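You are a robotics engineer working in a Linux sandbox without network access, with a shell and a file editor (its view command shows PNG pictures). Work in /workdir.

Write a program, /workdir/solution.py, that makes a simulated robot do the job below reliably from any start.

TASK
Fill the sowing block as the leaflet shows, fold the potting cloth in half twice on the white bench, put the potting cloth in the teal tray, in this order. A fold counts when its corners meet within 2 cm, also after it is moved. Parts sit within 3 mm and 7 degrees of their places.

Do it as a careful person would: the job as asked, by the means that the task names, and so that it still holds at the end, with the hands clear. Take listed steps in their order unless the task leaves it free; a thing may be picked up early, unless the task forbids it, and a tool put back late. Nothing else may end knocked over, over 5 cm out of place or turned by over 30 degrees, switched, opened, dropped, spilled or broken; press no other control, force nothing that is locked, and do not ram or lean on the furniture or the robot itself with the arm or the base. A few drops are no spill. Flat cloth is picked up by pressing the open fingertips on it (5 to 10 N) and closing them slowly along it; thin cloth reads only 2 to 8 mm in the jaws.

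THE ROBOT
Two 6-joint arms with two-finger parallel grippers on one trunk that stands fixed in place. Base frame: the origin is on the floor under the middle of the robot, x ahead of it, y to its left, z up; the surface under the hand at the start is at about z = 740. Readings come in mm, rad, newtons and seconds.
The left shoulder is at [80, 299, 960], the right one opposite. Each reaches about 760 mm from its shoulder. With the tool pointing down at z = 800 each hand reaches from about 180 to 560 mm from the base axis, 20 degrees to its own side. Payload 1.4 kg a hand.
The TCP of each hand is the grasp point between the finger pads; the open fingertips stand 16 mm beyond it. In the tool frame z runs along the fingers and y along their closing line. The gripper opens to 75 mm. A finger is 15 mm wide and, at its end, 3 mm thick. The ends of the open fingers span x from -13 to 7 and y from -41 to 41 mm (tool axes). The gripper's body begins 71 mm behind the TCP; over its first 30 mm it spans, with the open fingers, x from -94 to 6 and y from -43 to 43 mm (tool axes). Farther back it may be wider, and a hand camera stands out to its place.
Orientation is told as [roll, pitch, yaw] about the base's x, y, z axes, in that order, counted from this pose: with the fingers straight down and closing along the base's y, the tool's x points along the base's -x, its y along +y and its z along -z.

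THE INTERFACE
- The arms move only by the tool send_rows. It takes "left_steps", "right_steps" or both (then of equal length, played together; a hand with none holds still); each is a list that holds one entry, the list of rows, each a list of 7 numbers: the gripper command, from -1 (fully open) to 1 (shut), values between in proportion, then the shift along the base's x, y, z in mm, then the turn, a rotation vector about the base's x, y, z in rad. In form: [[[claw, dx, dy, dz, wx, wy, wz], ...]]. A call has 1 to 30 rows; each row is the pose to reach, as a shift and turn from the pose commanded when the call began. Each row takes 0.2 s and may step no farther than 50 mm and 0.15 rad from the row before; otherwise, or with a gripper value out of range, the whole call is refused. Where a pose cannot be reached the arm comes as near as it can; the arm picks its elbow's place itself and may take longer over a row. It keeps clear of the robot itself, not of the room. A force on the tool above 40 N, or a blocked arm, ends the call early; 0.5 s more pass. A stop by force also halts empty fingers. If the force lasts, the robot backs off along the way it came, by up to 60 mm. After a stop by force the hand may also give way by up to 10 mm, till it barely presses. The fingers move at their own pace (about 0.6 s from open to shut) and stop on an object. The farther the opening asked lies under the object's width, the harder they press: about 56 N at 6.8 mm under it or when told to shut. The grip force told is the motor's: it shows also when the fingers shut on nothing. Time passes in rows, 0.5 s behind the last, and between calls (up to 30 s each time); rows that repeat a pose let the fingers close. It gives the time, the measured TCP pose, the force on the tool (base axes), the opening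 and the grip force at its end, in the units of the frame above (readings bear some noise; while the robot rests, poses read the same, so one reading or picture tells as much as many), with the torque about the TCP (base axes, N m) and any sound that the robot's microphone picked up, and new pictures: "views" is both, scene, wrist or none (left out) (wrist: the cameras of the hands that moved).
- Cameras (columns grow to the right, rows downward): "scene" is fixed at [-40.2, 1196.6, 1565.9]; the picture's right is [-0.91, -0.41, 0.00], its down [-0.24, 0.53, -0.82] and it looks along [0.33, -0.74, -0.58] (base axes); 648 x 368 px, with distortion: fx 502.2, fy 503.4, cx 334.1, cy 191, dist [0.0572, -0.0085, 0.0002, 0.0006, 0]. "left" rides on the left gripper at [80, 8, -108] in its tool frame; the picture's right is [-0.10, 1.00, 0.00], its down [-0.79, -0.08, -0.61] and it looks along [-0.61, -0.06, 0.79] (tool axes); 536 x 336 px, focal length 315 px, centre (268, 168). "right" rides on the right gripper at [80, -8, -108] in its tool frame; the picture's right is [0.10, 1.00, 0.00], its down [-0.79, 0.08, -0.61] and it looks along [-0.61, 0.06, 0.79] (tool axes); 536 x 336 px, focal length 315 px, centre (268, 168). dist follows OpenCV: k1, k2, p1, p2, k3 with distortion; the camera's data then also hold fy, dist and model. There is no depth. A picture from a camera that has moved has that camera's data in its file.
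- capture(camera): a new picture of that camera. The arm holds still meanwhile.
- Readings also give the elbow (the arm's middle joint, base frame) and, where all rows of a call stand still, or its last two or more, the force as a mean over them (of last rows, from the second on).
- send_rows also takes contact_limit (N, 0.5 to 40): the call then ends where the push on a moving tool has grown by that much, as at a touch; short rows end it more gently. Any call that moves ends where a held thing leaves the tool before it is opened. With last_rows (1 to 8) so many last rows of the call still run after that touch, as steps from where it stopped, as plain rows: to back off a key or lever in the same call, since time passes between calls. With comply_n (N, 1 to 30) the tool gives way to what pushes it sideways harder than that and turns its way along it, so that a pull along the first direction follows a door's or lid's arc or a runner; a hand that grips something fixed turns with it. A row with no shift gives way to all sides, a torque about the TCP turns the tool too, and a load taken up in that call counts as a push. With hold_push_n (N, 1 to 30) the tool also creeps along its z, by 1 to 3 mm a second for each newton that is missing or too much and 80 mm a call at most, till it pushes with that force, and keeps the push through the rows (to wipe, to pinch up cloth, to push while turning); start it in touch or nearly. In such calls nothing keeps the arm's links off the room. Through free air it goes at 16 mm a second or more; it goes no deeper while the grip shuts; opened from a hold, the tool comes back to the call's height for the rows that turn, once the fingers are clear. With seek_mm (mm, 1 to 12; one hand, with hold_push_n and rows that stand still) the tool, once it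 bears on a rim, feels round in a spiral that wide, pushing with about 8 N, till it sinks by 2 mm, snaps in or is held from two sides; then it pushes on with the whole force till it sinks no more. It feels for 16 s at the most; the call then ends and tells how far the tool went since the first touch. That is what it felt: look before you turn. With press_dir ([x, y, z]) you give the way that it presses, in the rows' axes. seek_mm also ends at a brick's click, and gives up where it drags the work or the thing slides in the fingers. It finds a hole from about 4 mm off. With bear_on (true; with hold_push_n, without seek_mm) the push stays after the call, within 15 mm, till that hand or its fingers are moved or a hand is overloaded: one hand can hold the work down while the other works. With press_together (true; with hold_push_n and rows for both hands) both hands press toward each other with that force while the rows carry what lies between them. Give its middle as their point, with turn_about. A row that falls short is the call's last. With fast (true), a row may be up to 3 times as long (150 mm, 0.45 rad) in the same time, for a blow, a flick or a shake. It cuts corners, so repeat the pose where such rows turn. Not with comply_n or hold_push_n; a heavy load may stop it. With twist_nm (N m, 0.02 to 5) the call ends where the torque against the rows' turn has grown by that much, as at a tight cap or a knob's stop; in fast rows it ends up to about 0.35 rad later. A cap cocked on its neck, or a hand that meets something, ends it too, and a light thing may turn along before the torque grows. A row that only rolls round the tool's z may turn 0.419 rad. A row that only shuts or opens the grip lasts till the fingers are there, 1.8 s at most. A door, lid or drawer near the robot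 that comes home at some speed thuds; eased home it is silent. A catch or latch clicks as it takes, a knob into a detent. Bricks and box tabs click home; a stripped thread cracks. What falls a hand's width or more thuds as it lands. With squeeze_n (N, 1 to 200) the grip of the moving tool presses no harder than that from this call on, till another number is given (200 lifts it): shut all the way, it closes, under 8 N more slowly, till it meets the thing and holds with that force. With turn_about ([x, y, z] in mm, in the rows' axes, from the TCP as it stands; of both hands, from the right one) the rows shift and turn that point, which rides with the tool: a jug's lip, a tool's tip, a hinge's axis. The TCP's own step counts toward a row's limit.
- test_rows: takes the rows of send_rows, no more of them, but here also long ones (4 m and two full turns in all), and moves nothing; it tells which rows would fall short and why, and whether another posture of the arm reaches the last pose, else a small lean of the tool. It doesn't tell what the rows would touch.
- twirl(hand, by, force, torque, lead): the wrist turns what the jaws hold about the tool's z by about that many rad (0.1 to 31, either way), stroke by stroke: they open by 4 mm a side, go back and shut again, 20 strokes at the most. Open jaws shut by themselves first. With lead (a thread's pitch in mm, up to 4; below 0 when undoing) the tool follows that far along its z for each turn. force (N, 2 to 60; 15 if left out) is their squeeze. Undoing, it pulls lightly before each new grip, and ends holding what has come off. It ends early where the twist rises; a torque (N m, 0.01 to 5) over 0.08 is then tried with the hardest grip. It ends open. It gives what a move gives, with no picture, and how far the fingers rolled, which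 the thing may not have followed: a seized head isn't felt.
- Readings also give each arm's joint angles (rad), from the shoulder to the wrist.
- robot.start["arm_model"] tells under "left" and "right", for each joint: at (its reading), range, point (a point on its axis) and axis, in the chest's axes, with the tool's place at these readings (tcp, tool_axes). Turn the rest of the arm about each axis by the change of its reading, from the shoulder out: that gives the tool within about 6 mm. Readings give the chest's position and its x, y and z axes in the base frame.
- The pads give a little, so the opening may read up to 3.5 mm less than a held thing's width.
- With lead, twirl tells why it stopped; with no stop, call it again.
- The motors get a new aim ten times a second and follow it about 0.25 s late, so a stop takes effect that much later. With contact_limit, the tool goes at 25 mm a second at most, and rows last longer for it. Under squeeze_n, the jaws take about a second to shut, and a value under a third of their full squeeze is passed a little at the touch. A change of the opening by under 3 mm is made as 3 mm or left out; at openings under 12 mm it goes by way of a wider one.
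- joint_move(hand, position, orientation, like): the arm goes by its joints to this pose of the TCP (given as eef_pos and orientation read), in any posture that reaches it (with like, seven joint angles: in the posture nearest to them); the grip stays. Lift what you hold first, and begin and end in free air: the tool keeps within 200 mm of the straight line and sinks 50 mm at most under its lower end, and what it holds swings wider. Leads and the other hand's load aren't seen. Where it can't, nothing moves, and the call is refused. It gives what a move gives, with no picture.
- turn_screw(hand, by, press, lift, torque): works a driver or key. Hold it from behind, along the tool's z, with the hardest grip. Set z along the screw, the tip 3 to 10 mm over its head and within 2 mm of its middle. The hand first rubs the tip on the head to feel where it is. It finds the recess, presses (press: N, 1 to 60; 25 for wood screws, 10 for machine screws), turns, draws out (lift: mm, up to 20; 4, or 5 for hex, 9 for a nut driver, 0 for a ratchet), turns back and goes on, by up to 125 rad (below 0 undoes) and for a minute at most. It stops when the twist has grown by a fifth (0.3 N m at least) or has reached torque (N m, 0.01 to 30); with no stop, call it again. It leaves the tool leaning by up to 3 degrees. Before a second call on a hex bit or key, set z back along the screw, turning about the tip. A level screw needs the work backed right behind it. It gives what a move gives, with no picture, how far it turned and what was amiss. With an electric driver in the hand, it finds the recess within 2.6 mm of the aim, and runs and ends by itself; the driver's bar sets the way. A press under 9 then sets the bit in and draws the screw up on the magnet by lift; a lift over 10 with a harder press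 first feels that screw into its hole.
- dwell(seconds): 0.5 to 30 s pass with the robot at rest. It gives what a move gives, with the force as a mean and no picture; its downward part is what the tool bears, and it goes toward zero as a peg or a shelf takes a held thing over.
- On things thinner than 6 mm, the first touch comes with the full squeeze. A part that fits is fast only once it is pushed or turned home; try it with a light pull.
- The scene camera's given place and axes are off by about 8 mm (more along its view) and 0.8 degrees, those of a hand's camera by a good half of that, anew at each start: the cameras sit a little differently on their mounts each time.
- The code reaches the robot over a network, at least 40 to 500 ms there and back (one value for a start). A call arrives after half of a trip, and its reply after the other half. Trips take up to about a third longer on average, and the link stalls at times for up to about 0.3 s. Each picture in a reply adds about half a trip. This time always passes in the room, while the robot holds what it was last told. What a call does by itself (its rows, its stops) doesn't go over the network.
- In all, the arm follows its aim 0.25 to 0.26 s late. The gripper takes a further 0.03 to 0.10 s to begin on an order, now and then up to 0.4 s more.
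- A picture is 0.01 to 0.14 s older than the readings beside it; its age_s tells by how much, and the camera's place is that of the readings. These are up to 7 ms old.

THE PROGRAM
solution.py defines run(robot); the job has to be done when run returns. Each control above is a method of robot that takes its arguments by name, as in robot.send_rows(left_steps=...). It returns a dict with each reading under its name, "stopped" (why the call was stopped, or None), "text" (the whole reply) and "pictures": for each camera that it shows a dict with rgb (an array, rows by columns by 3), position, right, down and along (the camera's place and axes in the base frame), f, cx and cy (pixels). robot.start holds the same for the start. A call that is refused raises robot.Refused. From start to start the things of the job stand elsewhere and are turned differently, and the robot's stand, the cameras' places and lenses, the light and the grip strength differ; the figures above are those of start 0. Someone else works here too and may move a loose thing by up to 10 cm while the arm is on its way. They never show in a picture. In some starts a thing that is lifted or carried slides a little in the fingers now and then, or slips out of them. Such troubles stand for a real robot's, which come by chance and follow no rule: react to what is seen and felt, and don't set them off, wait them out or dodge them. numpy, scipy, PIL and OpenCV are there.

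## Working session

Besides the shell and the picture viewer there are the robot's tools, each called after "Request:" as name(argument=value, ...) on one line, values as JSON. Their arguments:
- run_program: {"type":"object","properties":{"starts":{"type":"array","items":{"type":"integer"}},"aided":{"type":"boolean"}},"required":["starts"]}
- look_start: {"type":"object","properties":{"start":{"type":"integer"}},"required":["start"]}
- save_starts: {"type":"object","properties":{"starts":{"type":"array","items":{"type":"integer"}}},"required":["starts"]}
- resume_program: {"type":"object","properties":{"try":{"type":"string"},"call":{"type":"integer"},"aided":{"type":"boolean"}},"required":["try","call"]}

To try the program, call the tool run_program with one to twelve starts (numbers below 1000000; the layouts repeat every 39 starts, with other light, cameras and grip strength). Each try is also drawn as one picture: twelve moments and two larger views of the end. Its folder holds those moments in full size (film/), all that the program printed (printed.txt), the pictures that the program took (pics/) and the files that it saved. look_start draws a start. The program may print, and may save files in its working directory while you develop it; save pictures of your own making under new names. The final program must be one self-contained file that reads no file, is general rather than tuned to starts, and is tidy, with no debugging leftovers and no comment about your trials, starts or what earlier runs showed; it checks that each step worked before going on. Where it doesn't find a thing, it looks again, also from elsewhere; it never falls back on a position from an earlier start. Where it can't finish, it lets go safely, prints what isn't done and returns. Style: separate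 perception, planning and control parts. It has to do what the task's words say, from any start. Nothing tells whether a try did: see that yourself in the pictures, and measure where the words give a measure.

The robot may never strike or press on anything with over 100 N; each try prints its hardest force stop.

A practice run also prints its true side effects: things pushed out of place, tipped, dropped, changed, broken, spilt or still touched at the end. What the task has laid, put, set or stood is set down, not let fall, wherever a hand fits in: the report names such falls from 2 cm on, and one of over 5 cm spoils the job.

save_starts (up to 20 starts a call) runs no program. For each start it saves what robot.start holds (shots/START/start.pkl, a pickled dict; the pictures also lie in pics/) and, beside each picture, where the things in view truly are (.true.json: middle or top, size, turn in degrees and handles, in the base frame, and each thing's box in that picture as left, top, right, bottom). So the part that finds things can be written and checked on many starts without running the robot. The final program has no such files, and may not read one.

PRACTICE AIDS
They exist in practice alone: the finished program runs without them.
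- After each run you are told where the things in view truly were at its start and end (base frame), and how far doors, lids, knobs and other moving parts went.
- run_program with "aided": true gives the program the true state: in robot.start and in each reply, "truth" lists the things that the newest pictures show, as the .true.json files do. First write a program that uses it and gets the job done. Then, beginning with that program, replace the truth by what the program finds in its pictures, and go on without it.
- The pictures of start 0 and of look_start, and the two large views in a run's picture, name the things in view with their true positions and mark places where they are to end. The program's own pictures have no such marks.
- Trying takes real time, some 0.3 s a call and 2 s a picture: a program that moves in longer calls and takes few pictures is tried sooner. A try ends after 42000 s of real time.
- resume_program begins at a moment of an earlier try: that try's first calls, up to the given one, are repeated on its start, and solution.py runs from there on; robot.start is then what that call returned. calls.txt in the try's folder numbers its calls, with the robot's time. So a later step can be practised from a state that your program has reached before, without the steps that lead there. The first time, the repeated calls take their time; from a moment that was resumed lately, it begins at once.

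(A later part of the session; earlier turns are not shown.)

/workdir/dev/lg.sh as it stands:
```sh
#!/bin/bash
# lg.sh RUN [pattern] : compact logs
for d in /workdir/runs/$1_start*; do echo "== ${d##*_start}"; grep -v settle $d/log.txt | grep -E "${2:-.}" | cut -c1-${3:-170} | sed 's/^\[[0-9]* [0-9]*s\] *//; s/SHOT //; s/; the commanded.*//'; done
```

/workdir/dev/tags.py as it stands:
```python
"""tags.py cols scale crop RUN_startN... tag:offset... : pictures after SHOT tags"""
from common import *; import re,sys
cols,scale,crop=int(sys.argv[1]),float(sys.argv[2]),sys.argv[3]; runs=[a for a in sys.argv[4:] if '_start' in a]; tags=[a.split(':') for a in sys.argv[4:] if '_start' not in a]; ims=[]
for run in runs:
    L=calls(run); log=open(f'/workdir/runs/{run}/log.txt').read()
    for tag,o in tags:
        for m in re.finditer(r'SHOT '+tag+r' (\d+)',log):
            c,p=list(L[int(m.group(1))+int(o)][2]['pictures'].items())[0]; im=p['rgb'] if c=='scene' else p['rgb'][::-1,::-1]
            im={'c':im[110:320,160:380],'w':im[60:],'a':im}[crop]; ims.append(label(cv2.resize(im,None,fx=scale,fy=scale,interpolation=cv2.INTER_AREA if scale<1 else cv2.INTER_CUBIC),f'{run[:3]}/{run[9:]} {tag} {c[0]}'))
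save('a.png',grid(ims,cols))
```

Request:
run_program(starts=[16,55,94,133,172,211], aided=true)

```text
start 16: the program ran to its end; ended at 162 s after 108 calls; force stops 0; side effects: none; picture: runs/037_start16/film.png
truly, at the start (base frame, mm): sowing block middle [499.0, 247.0, 754.0], turned -96.0 degrees; red seed tube middle [197.0, 170.0, 769.0], turned -68.0 degrees; yellow seed tube middle [308.0, 392.0, 769.0], turned 50.0 degrees; blue seed tube middle [356.0, 390.0, 769.0], turned -172.0 degrees; green seed tube middle [210.0, 452.0, 769.0], turned -107.0 degrees; purple seed tube middle [184.0, 294.0, 769.0], turned -54.0 degrees; soil tamper middle [307.0, 143.0, 775.0], turned 129.0 degrees; dust blower middle [359.0, 301.0, 782.0], turned -43.0 degrees; leaf brush middle [221.0, 356.0, 781.0], turned 102.0 degrees; dropper bottle middle [277.0, 293.0, 780.0], turned -9.0 degrees; seedling dibber middle [312.0, 219.0, 784.0], turned -116.0 degrees; potting cloth middle [379.0, -95.0, 741.0], its own corners [[187.0, 54.0, 742.0], [221.0, -268.0, 741.0], [562.0, -238.0, 741.0], [528.0, 84.0, 741.0]], 100% lying open; white bench top [498.0, -50.0, 740.0], turned -90.0 degrees; teal tray top [497.0, -458.0, 744.0], turned -101.0 degrees
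truly, at the end (base frame, mm): sowing block middle [499.0, 247.0, 754.0], turned -96.0 degrees; red seed tube middle [197.0, 170.0, 769.0], turned -68.0 degrees; yellow seed tube middle [308.0, 392.0, 769.0], turned 50.0 degrees; blue seed tube middle [356.0, 390.0, 769.0], turned -172.0 degrees; green seed tube middle [210.0, 452.0, 769.0], turned -107.0 degrees; purple seed tube middle [184.0, 294.0, 769.0], turned -54.0 degrees; soil tamper middle [307.0, 143.0, 775.0], turned 129.0 degrees; dust blower middle [359.0, 301.0, 782.0], turned -43.0 degrees; leaf brush middle [221.0, 356.0, 781.0], turned 102.0 degrees; dropper bottle middle [277.0, 293.0, 780.0], turned -9.0 degrees; seedling dibber middle [312.0, 219.0, 784.0], turned -116.0 degrees; potting cloth middle [379.0, -64.0, 744.0], its own corners [[459.0, -158.0, 741.0], [464.0, -123.0, 746.0], [466.0, -125.0, 744.0], [465.0, -142.0, 742.0]], 28% lying open; white bench top [498.0, -50.0, 740.0], turned -90.0 degrees; teal tray top [497.0, -458.0, 744.0], turned -101.0 degrees; teal tray middle [497.0, -458.0, 752.0], turned -101.0 degrees

start 55: the program ran to its end; ended at 174 s after 108 calls; force stops 0; side effects: none; picture: runs/037_start55/film.png
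truly, at the start (base frame, mm): sowing block middle [499.0, 247.0, 754.0], turned -96.0 degrees; red seed tube middle [197.0, 170.0, 769.0], turned -68.0 degrees; yellow seed tube middle [308.0, 392.0, 769.0], turned 50.0 degrees; blue seed tube middle [356.0, 390.0, 769.0], turned -172.0 degrees; green seed tube middle [210.0, 452.0, 769.0], turned -107.0 degrees; purple seed tube middle [184.0, 294.0, 769.0], turned -54.0 degrees; soil tamper middle [307.0, 143.0, 775.0], turned 129.0 degrees; dust blower middle [359.0, 301.0, 782.0], turned -43.0 degrees; leaf brush middle [221.0, 356.0, 781.0], turned 102.0 degrees; dropper bottle middle [277.0, 293.0, 780.0], turned -9.0 degrees; seedling dibber middle [312.0, 219.0, 784.0], turned -116.0 degrees; potting cloth middle [379.0, -95.0, 741.0], its own corners [[187.0, 54.0, 742.0], [221.0, -268.0, 741.0], [562.0, -238.0, 741.0], [528.0, 84.0, 741.0]], 100% lying open; white bench top [498.0, -50.0, 740.0], turned -90.0 degrees; sowing leaflet middle [720.0, 210.0, 873.0], turned -87.0 degrees
truly, at the end (base frame, mm): sowing block middle [499.0, 247.0, 754.0], turned -96.0 degrees; yellow seed tube middle [308.0, 392.0, 769.0], turned 50.0 degrees; blue seed tube middle [356.0, 390.0, 769.0], turned -172.0 degrees; green seed tube middle [210.0, 452.0, 769.0], turned -107.0 degrees; purple seed tube middle [184.0, 294.0, 769.0], turned -54.0 degrees; soil tamper middle [307.0, 143.0, 775.0], turned 129.0 degrees; dust blower middle [359.0, 301.0, 782.0], turned -43.0 degrees; leaf brush middle [221.0, 356.0, 781.0], turned 102.0 degrees; dropper bottle middle [277.0, 293.0, 780.0], turned -9.0 degrees; seedling dibber middle [312.0, 219.0, 784.0], turned -116.0 degrees; potting cloth middle [375.0, -108.0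, 750.0], its own corners [[475.0, -87.0, 755.0], [405.0, -24.0, 741.0], [442.0, -47.0, 741.0], [440.0, 2.0, 742.0]], 27% lying open; white bench top [498.0, -50.0, 740.0], turned -90.0 degrees; teal tray top [497.0, -458.0, 744.0], turned -101.0 degrees; teal tray middle [497.0, -458.0, 752.0], turned -101.0 degrees

start 94: the program ran to its end; ended at 154 s after 112 calls; force stops 0; side effects: none; picture: runs/037_start94/film.png
truly, at the start (base frame, mm): sowing block middle [499.0, 247.0, 754.0], turned -96.0 degrees; red seed tube middle [197.0, 170.0, 769.0], turned -68.0 degrees; yellow seed tube middle [308.0, 392.0, 769.0], turned 50.0 degrees; blue seed tube middle [356.0, 390.0, 769.0], turned -172.0 degrees; green seed tube middle [210.0, 452.0, 769.0], turned -107.0 degrees; purple seed tube middle [184.0, 294.0, 769.0], turned -54.0 degrees; soil tamper middle [307.0, 143.0, 775.0], turned 129.0 degrees; dust blower middle [359.0, 301.0, 782.0], turned -43.0 degrees; leaf brush middle [221.0, 356.0, 781.0], turned 102.0 degrees; dropper bottle middle [277.0, 293.0, 780.0], turned -9.0 degrees; seedling dibber middle [312.0, 219.0, 784.0], turned -116.0 degrees; potting cloth middle [379.0, -95.0, 741.0], its own corners [[187.0, 54.0, 742.0], [221.0, -268.0, 741.0], [562.0, -238.0, 741.0], [528.0, 84.0, 741.0]], 100% lying open; white bench top [498.0, -50.0, 740.0], turned -90.0 degrees
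truly, at the end (base frame, mm): sowing block middle [499.0, 247.0, 754.0], turned -96.0 degrees; red seed tube middle [197.0, 170.0, 769.0], turned -68.0 degrees; yellow seed tube middle [308.0, 392.0, 769.0], turned 50.0 degrees; blue seed tube middle [356.0, 390.0, 769.0], turned -172.0 degrees; green seed tube middle [210.0, 452.0, 769.0], turned -107.0 degrees; purple seed tube middle [184.0, 294.0, 769.0], turned -54.0 degrees; soil tamper middle [307.0, 143.0, 775.0], turned 129.0 degrees; dust blower middle [359.0, 301.0, 782.0], turned -43.0 degrees; leaf brush middle [221.0, 356.0, 781.0], turned 102.0 degrees; dropper bottle middle [277.0, 293.0, 780.0], turned -9.0 degrees; seedling dibber middle [312.0, 219.0, 784.0], turned -116.0 degrees; potting cloth middle [375.0, -71.0, 744.0], its own corners [[450.0, -164.0, 741.0], [453.0, -143.0, 747.0], [461.0, -137.0, 744.0], [457.0, -151.0, 742.0]], 29% lying open; white bench top [498.0, -50.0, 740.0], turned -90.0 degrees; teal tray top [497.0, -458.0, 744.0], turned -101.0 degrees; teal tray middle [497.0, -458.0, 752.0], turned -101.0 degrees

start 133: the program ran to its end; ended at 193 s after 108 calls; force stops 0; side effects: none; picture: runs/037_start133/film.png
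truly, at the start (base frame, mm): sowing block middle [499.0, 247.0, 754.0], turned -96.0 degrees; red seed tube middle [197.0, 170.0, 769.0], turned -68.0 degrees; yellow seed tube middle [308.0, 392.0, 769.0], turned 50.0 degrees; blue seed tube middle [356.0, 390.0, 769.0], turned -172.0 degrees; green seed tube middle [210.0, 452.0, 769.0], turned -107.0 degrees; purple seed tube middle [184.0, 294.0, 769.0], turned -54.0 degrees; soil tamper middle [307.0, 143.0, 775.0], turned 129.0 degrees; dust blower middle [359.0, 301.0, 782.0], turned -43.0 degrees; leaf brush middle [221.0, 356.0, 781.0], turned 102.0 degrees; dropper bottle middle [277.0, 293.0, 780.0], turned -9.0 degrees; seedling dibber middle [312.0, 219.0, 784.0], turned -116.0 degrees; potting cloth middle [379.0, -95.0, 741.0], its own corners [[187.0, 54.0, 742.0], [221.0, -268.0, 741.0], [562.0, -238.0, 741.0], [528.0, 84.0, 741.0]], 100% lying open; white bench top [498.0, -50.0, 740.0], turned -90.0 degrees; teal tray top [497.0, -458.0, 744.0], turned -101.0 degrees
truly, at the end (base frame, mm): sowing block middle [499.0, 247.0, 754.0], turned -96.0 degrees; yellow seed tube middle [308.0, 392.0, 769.0], turned 50.0 degrees; blue seed tube middle [356.0, 390.0, 769.0], turned -172.0 degrees; green seed tube middle [210.0, 452.0, 769.0], turned -107.0 degrees; purple seed tube middle [184.0, 294.0, 769.0], turned -54.0 degrees; soil tamper middle [307.0, 143.0, 775.0], turned 129.0 degrees; dust blower middle [359.0, 301.0, 782.0], turned -43.0 degrees; leaf brush middle [221.0, 356.0, 781.0], turned 102.0 degrees; dropper bottle middle [277.0, 293.0, 780.0], turned -9.0 degrees; seedling dibber middle [312.0, 219.0, 784.0], turned -116.0 degrees; potting cloth middle [357.0, -85.0, 745.0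], its own corners [[400.0, -201.0, 741.0], [417.0, -163.0, 746.0], [428.0, -167.0, 741.0], [417.0, -182.0, 741.0]], 29% lying open; teal tray top [497.0, -458.0, 744.0], turned -101.0 degrees; teal tray middle [497.0, -458.0, 752.0], turned -101.0 degrees

start 172: the program ran to its end; ended at 186 s after 106 calls; force stops 0; side effects: none; picture: runs/037_start172/film.png
truly, at the start (base frame, mm): sowing block middle [499.0, 247.0, 754.0], turned -96.0 degrees; red seed tube middle [197.0, 170.0, 769.0], turned -68.0 degrees; yellow seed tube middle [308.0, 392.0, 769.0], turned 50.0 degrees; blue seed tube middle [356.0, 390.0, 769.0], turned -172.0 degrees; green seed tube middle [210.0, 452.0, 769.0], turned -107.0 degrees; purple seed tube middle [184.0, 294.0, 769.0], turned -54.0 degrees; soil tamper middle [307.0, 143.0, 775.0], turned 129.0 degrees; dust blower middle [359.0, 301.0, 782.0], turned -43.0 degrees; leaf brush middle [221.0, 356.0, 781.0], turned 102.0 degrees; dropper bottle middle [277.0, 293.0, 780.0], turned -9.0 degrees; seedling dibber middle [312.0, 219.0, 784.0], turned -116.0 degrees; potting cloth middle [379.0, -95.0, 741.0], its own corners [[187.0, 54.0, 742.0], [221.0, -268.0, 741.0], [562.0, -238.0, 741.0], [528.0, 84.0, 741.0]], 100% lying open; white bench top [498.0, -50.0, 740.0], turned -90.0 degrees; sowing leaflet middle [720.0, 210.0, 873.0], turned -87.0 degrees
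truly, at the end (base frame, mm): sowing block middle [499.0, 247.0, 754.0], turned -96.0 degrees; red seed tube middle [197.0, 170.0, 769.0], turned -68.0 degrees; yellow seed tube middle [308.0, 392.0, 769.0], turned 50.0 degrees; blue seed tube middle [356.0, 390.0, 769.0], turned -172.0 degrees; green seed tube middle [210.0, 452.0, 769.0], turned -107.0 degrees; purple seed tube middle [184.0, 294.0, 769.0], turned -54.0 degrees; soil tamper middle [307.0, 143.0, 775.0], turned 129.0 degrees; dust blower middle [359.0, 301.0, 782.0], turned -43.0 degrees; leaf brush middle [221.0, 356.0, 781.0], turned 102.0 degrees; dropper bottle middle [277.0, 293.0, 780.0], turned -9.0 degrees; seedling dibber middle [312.0, 219.0, 784.0], turned -116.0 degrees; potting cloth middle [352.0, -82.0, 746.0], its own corners [[416.0, -187.0, 741.0], [424.0, -160.0, 748.0], [431.0, -155.0, 744.0], [424.0, -166.0, 741.0]], 27% lying open; white bench top [498.0, -50.0, 740.0], turned -90.0 degrees; teal tray top [497.0, -458.0, 744.0], turned -101.0 degrees; teal tray middle [497.0, -458.0, 752.0], turned -101.0 degrees; potted blunt-leaved haworthia middle [778.0, -390.0, 778.0], turned -95.0 degrees

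start 211: the program ran to its end; ended at 155 s after 114 calls; force stops 0; side effects: none; picture: runs/037_start211/film.png
truly, at the start (base frame, mm): sowing block middle [499.0, 247.0, 754.0], turned -96.0 degrees; red seed tube middle [197.0, 170.0, 769.0], turned -68.0 degrees; yellow seed tube middle [308.0, 392.0, 769.0], turned 50.0 degrees; blue seed tube middle [356.0, 390.0, 769.0], turned -172.0 degrees; green seed tube middle [210.0, 452.0, 769.0], turned -107.0 degrees; purple seed tube middle [184.0, 294.0, 769.0], turned -54.0 degrees; soil tamper middle [307.0, 143.0, 775.0], turned 129.0 degrees; dust blower middle [359.0, 301.0, 782.0], turned -43.0 degrees; leaf brush middle [221.0, 356.0, 781.0], turned 102.0 degrees; dropper bottle middle [277.0, 293.0, 780.0], turned -9.0 degrees; seedling dibber middle [312.0, 219.0, 784.0], turned -116.0 degrees; potting cloth middle [379.0, -95.0, 741.0], its own corners [[187.0, 54.0, 742.0], [221.0, -268.0, 741.0], [562.0, -238.0, 741.0], [528.0, 84.0, 741.0]], 100% lying open; white bench top [498.0, -50.0, 740.0], turned -90.0 degrees
truly, at the end (base frame, mm): sowing block middle [499.0, 247.0, 754.0], turned -96.0 degrees; red seed tube middle [197.0, 170.0, 769.0], turned -68.0 degrees; yellow seed tube middle [308.0, 392.0, 769.0], turned 50.0 degrees; blue seed tube middle [356.0, 390.0, 769.0], turned -172.0 degrees; green seed tube middle [210.0, 452.0, 769.0], turned -107.0 degrees; purple seed tube middle [184.0, 294.0, 769.0], turned -54.0 degrees; soil tamper middle [307.0, 143.0, 775.0], turned 129.0 degrees; dust blower middle [359.0, 301.0, 782.0], turned -43.0 degrees; leaf brush middle [221.0, 356.0, 781.0], turned 102.0 degrees; dropper bottle middle [277.0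, 293.0, 780.0], turned -9.0 degrees; seedling dibber middle [312.0, 219.0, 784.0], turned -116.0 degrees; potting cloth middle [385.0, -123.0, 760.0], its own corners [[477.0, -139.0, 741.0], [364.0, -62.0, 741.0], [391.0, -111.0, 741.0], [461.0, -79.0, 762.0]], 18% lying open; white bench top [498.0, -50.0, 740.0], turned -90.0 degrees; teal tray top [497.0, -458.0, 744.0], turned -101.0 degrees; teal tray middle [497.0, -458.0, 752.0], turned -101.0 degrees; potted olive haworthia middle [763.0, -485.0, 787.0], turned -88.0 degrees
```

```bash
cd /workdir && dev/lg.sh 037 '\] (\{|SHOT (above|pinched|hang|laid)2|RESULT|  end|  open|FAIL|  again|STOP .r|STOP .l)' 130 ; cd dev; python3 tags.py 6 0.5 w 037_start16 037_start94 037_start172 037_start55 fold1:1 above2:2 pinched2:1 pinched2:2 hang2:1 over:1
```

```text
== 133
{'gaps': (44, 56), 'bin': 7, 'force': 12}
end tilts [-8, -24]
RESULT1 [-11.   5.  -2.   3.] 0
RESULT1 [-11.   4.  -1.   3.] 37
RESULT1 [-12.   2.  -1.   6.] 64
open edge -2.2355309 tube 163.76042
above2 75 195,-94,2 474,-223,3 480,-225,1 202,-84,1 top 16 g 56.0 44.0
pinched2 84 205,-88,2 466,-207,3 467,-209,1 212,-79,1 top 33 g 3.0 2.0
hang2 91 502,-164,40 531,-117,39 524,-128,34 505,-150,33 top 206 g 3.0 2.0
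end tilts [36, 28]
laid2 95 400,-201,1 415,-163,6 427,-168,1 416,-182,1 top 53 g 3.0 2.0
RESULT2 44.0
== 16
{}
end tilts [-8, -24]
RESULT1 [-10.   4.  -3.   3.] 0
RESULT1 [-11.   4.  -3.   3.] 41
RESULT1 [-14.   4.  -3.   3.] 66
open edge -2.0088158 tube 162.39606
above2 73 196,-98,2 483,-223,2 487,-221,1 205,-87,1 top 16 g 57.0 47.0
again at [11.1, 11.3]
pinched2 84 205,-98,1 474,-207,3 474,-206,1 213,-86,1 top 27 g 3.2 3.5
hang2 91 509,-167,39 525,-129,42 524,-137,38 510,-155,36 top 203 g 3.2 3.5
end tilts [36, 28]
laid2 95 459,-158,1 463,-123,6 466,-125,4 465,-142,2 top 25 g 3.2 3.2
RESULT2 36.0
== 172
{'gaps': (52, 60), 'tin': 24}
end tilts [-8, -24]
RESULT1 [-9.  6. -5.  5.] 0
RESULT1 [-10.   6.  -4.   6.] 48
RESULT1 [-14.   4.  -5.   6.] 67
open edge 7.5803833 tube 152.17302
above2 73 196,-95,4 490,-217,2 497,-215,1 205,-84,1 top 21 g 58.9 50.9
pinched2 82 209,-95,3 480,-200,2 481,-199,1 221,-83,1 top 35 g 3.0 3.0
hang2 89 494,-164,39 528,-127,42 527,-124,38 500,-143,38 top 204 g 3.0 3.0
end tilts [36, 28]
laid2 93 415,-187,1 422,-159,7 430,-154,4 424,-165,1 top 50 g 3.0 3.0
RESULT2 35.0
== 211
{'spin': -1, 'xe': 505}
end tilts [4, -12]
RESULT1 [-16.   4.  -6.   3.] -1
RESULT1 [-15.   4.  -7.   4.] -50
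RESULT1 [-14.  -1.  -8.  11.] -58
open edge 10.01226 tube 150.5805
above2 81 466,79,5 203,-86,2 198,-99,1 474,68,1 top 22 g 49.3 57.0
pinched2 90 460,67,3 218,-61,2 208,-79,1 456,59,1 top 34 g 8.1 2.9
hang2 97 537,-141,14 467,-86,11 451,-96,1 499,-95,12 top 200 g 0.0 2.8
end tilts [36, 28]
laid2 101 473,-137,1 364,-62,1 391,-111,1 459,-82,23 top 52 g 0.0 2.9
RESULT2 137.0
== 55
{'spin': -1}
end tilts [-8, -24]
RESULT1 [-11.   4.  -3.   3.] 0
RESULT1 [-3. -4. -7. 13.] -33
RESULT1 [ 16. -17. -16.  40.] -54
open edge 16.759216 tube 147.05515
above2 73 443,58,3 218,-85,1 195,-122,1 447,81,2 top 25 g 49.2 57.0
again at [7.0, 12.8]
pinched2 84 434,54,2 225,-78,1 202,-111,1 418,72,2 top 34 g 2.2 4.5
hang2 91 533,-82,30 499,-41,74 493,-50,31 531,3,69 top 211 g 2.2 4.5
end tilts [36, 28]
laid2 95 473,-90,15 404,-24,1 441,-47,1 439,2,2 top 52 g 2.2 4.5
RESULT2 97.0
== 94
{'xe': 505, 'gaps': (48, 48), 'tin': 20}
end tilts [4, -12]
RESULT1 [-11.   5.  -3.   4.] 0
RESULT1 [-11.   4.  -3.   3.] 60
RESULT1 [-11.   4.  -3.   4.] 80
open edge 8.725502 tube 155.91074
above2 77 206,-138,4 525,-188,2 529,-186,1 212,-128,1 top 16 g 48.0 47.7
again at [8.6, 8.6]
pinched2 88 223,-145,4 509,-178,2 510,-177,1 229,-135,1 top 29 g 3.2 3.5
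hang2 95 498,-161,39 523,-142,46 522,-137,38 503,-153,38 top 207 g 2.9 3.5
end tilts [36, 28]
laid2 99 450,-164,1 453,-142,7 461,-136,4 457,-150,2 top 29 g 2.9 3.5
RESULT2 29.0
```

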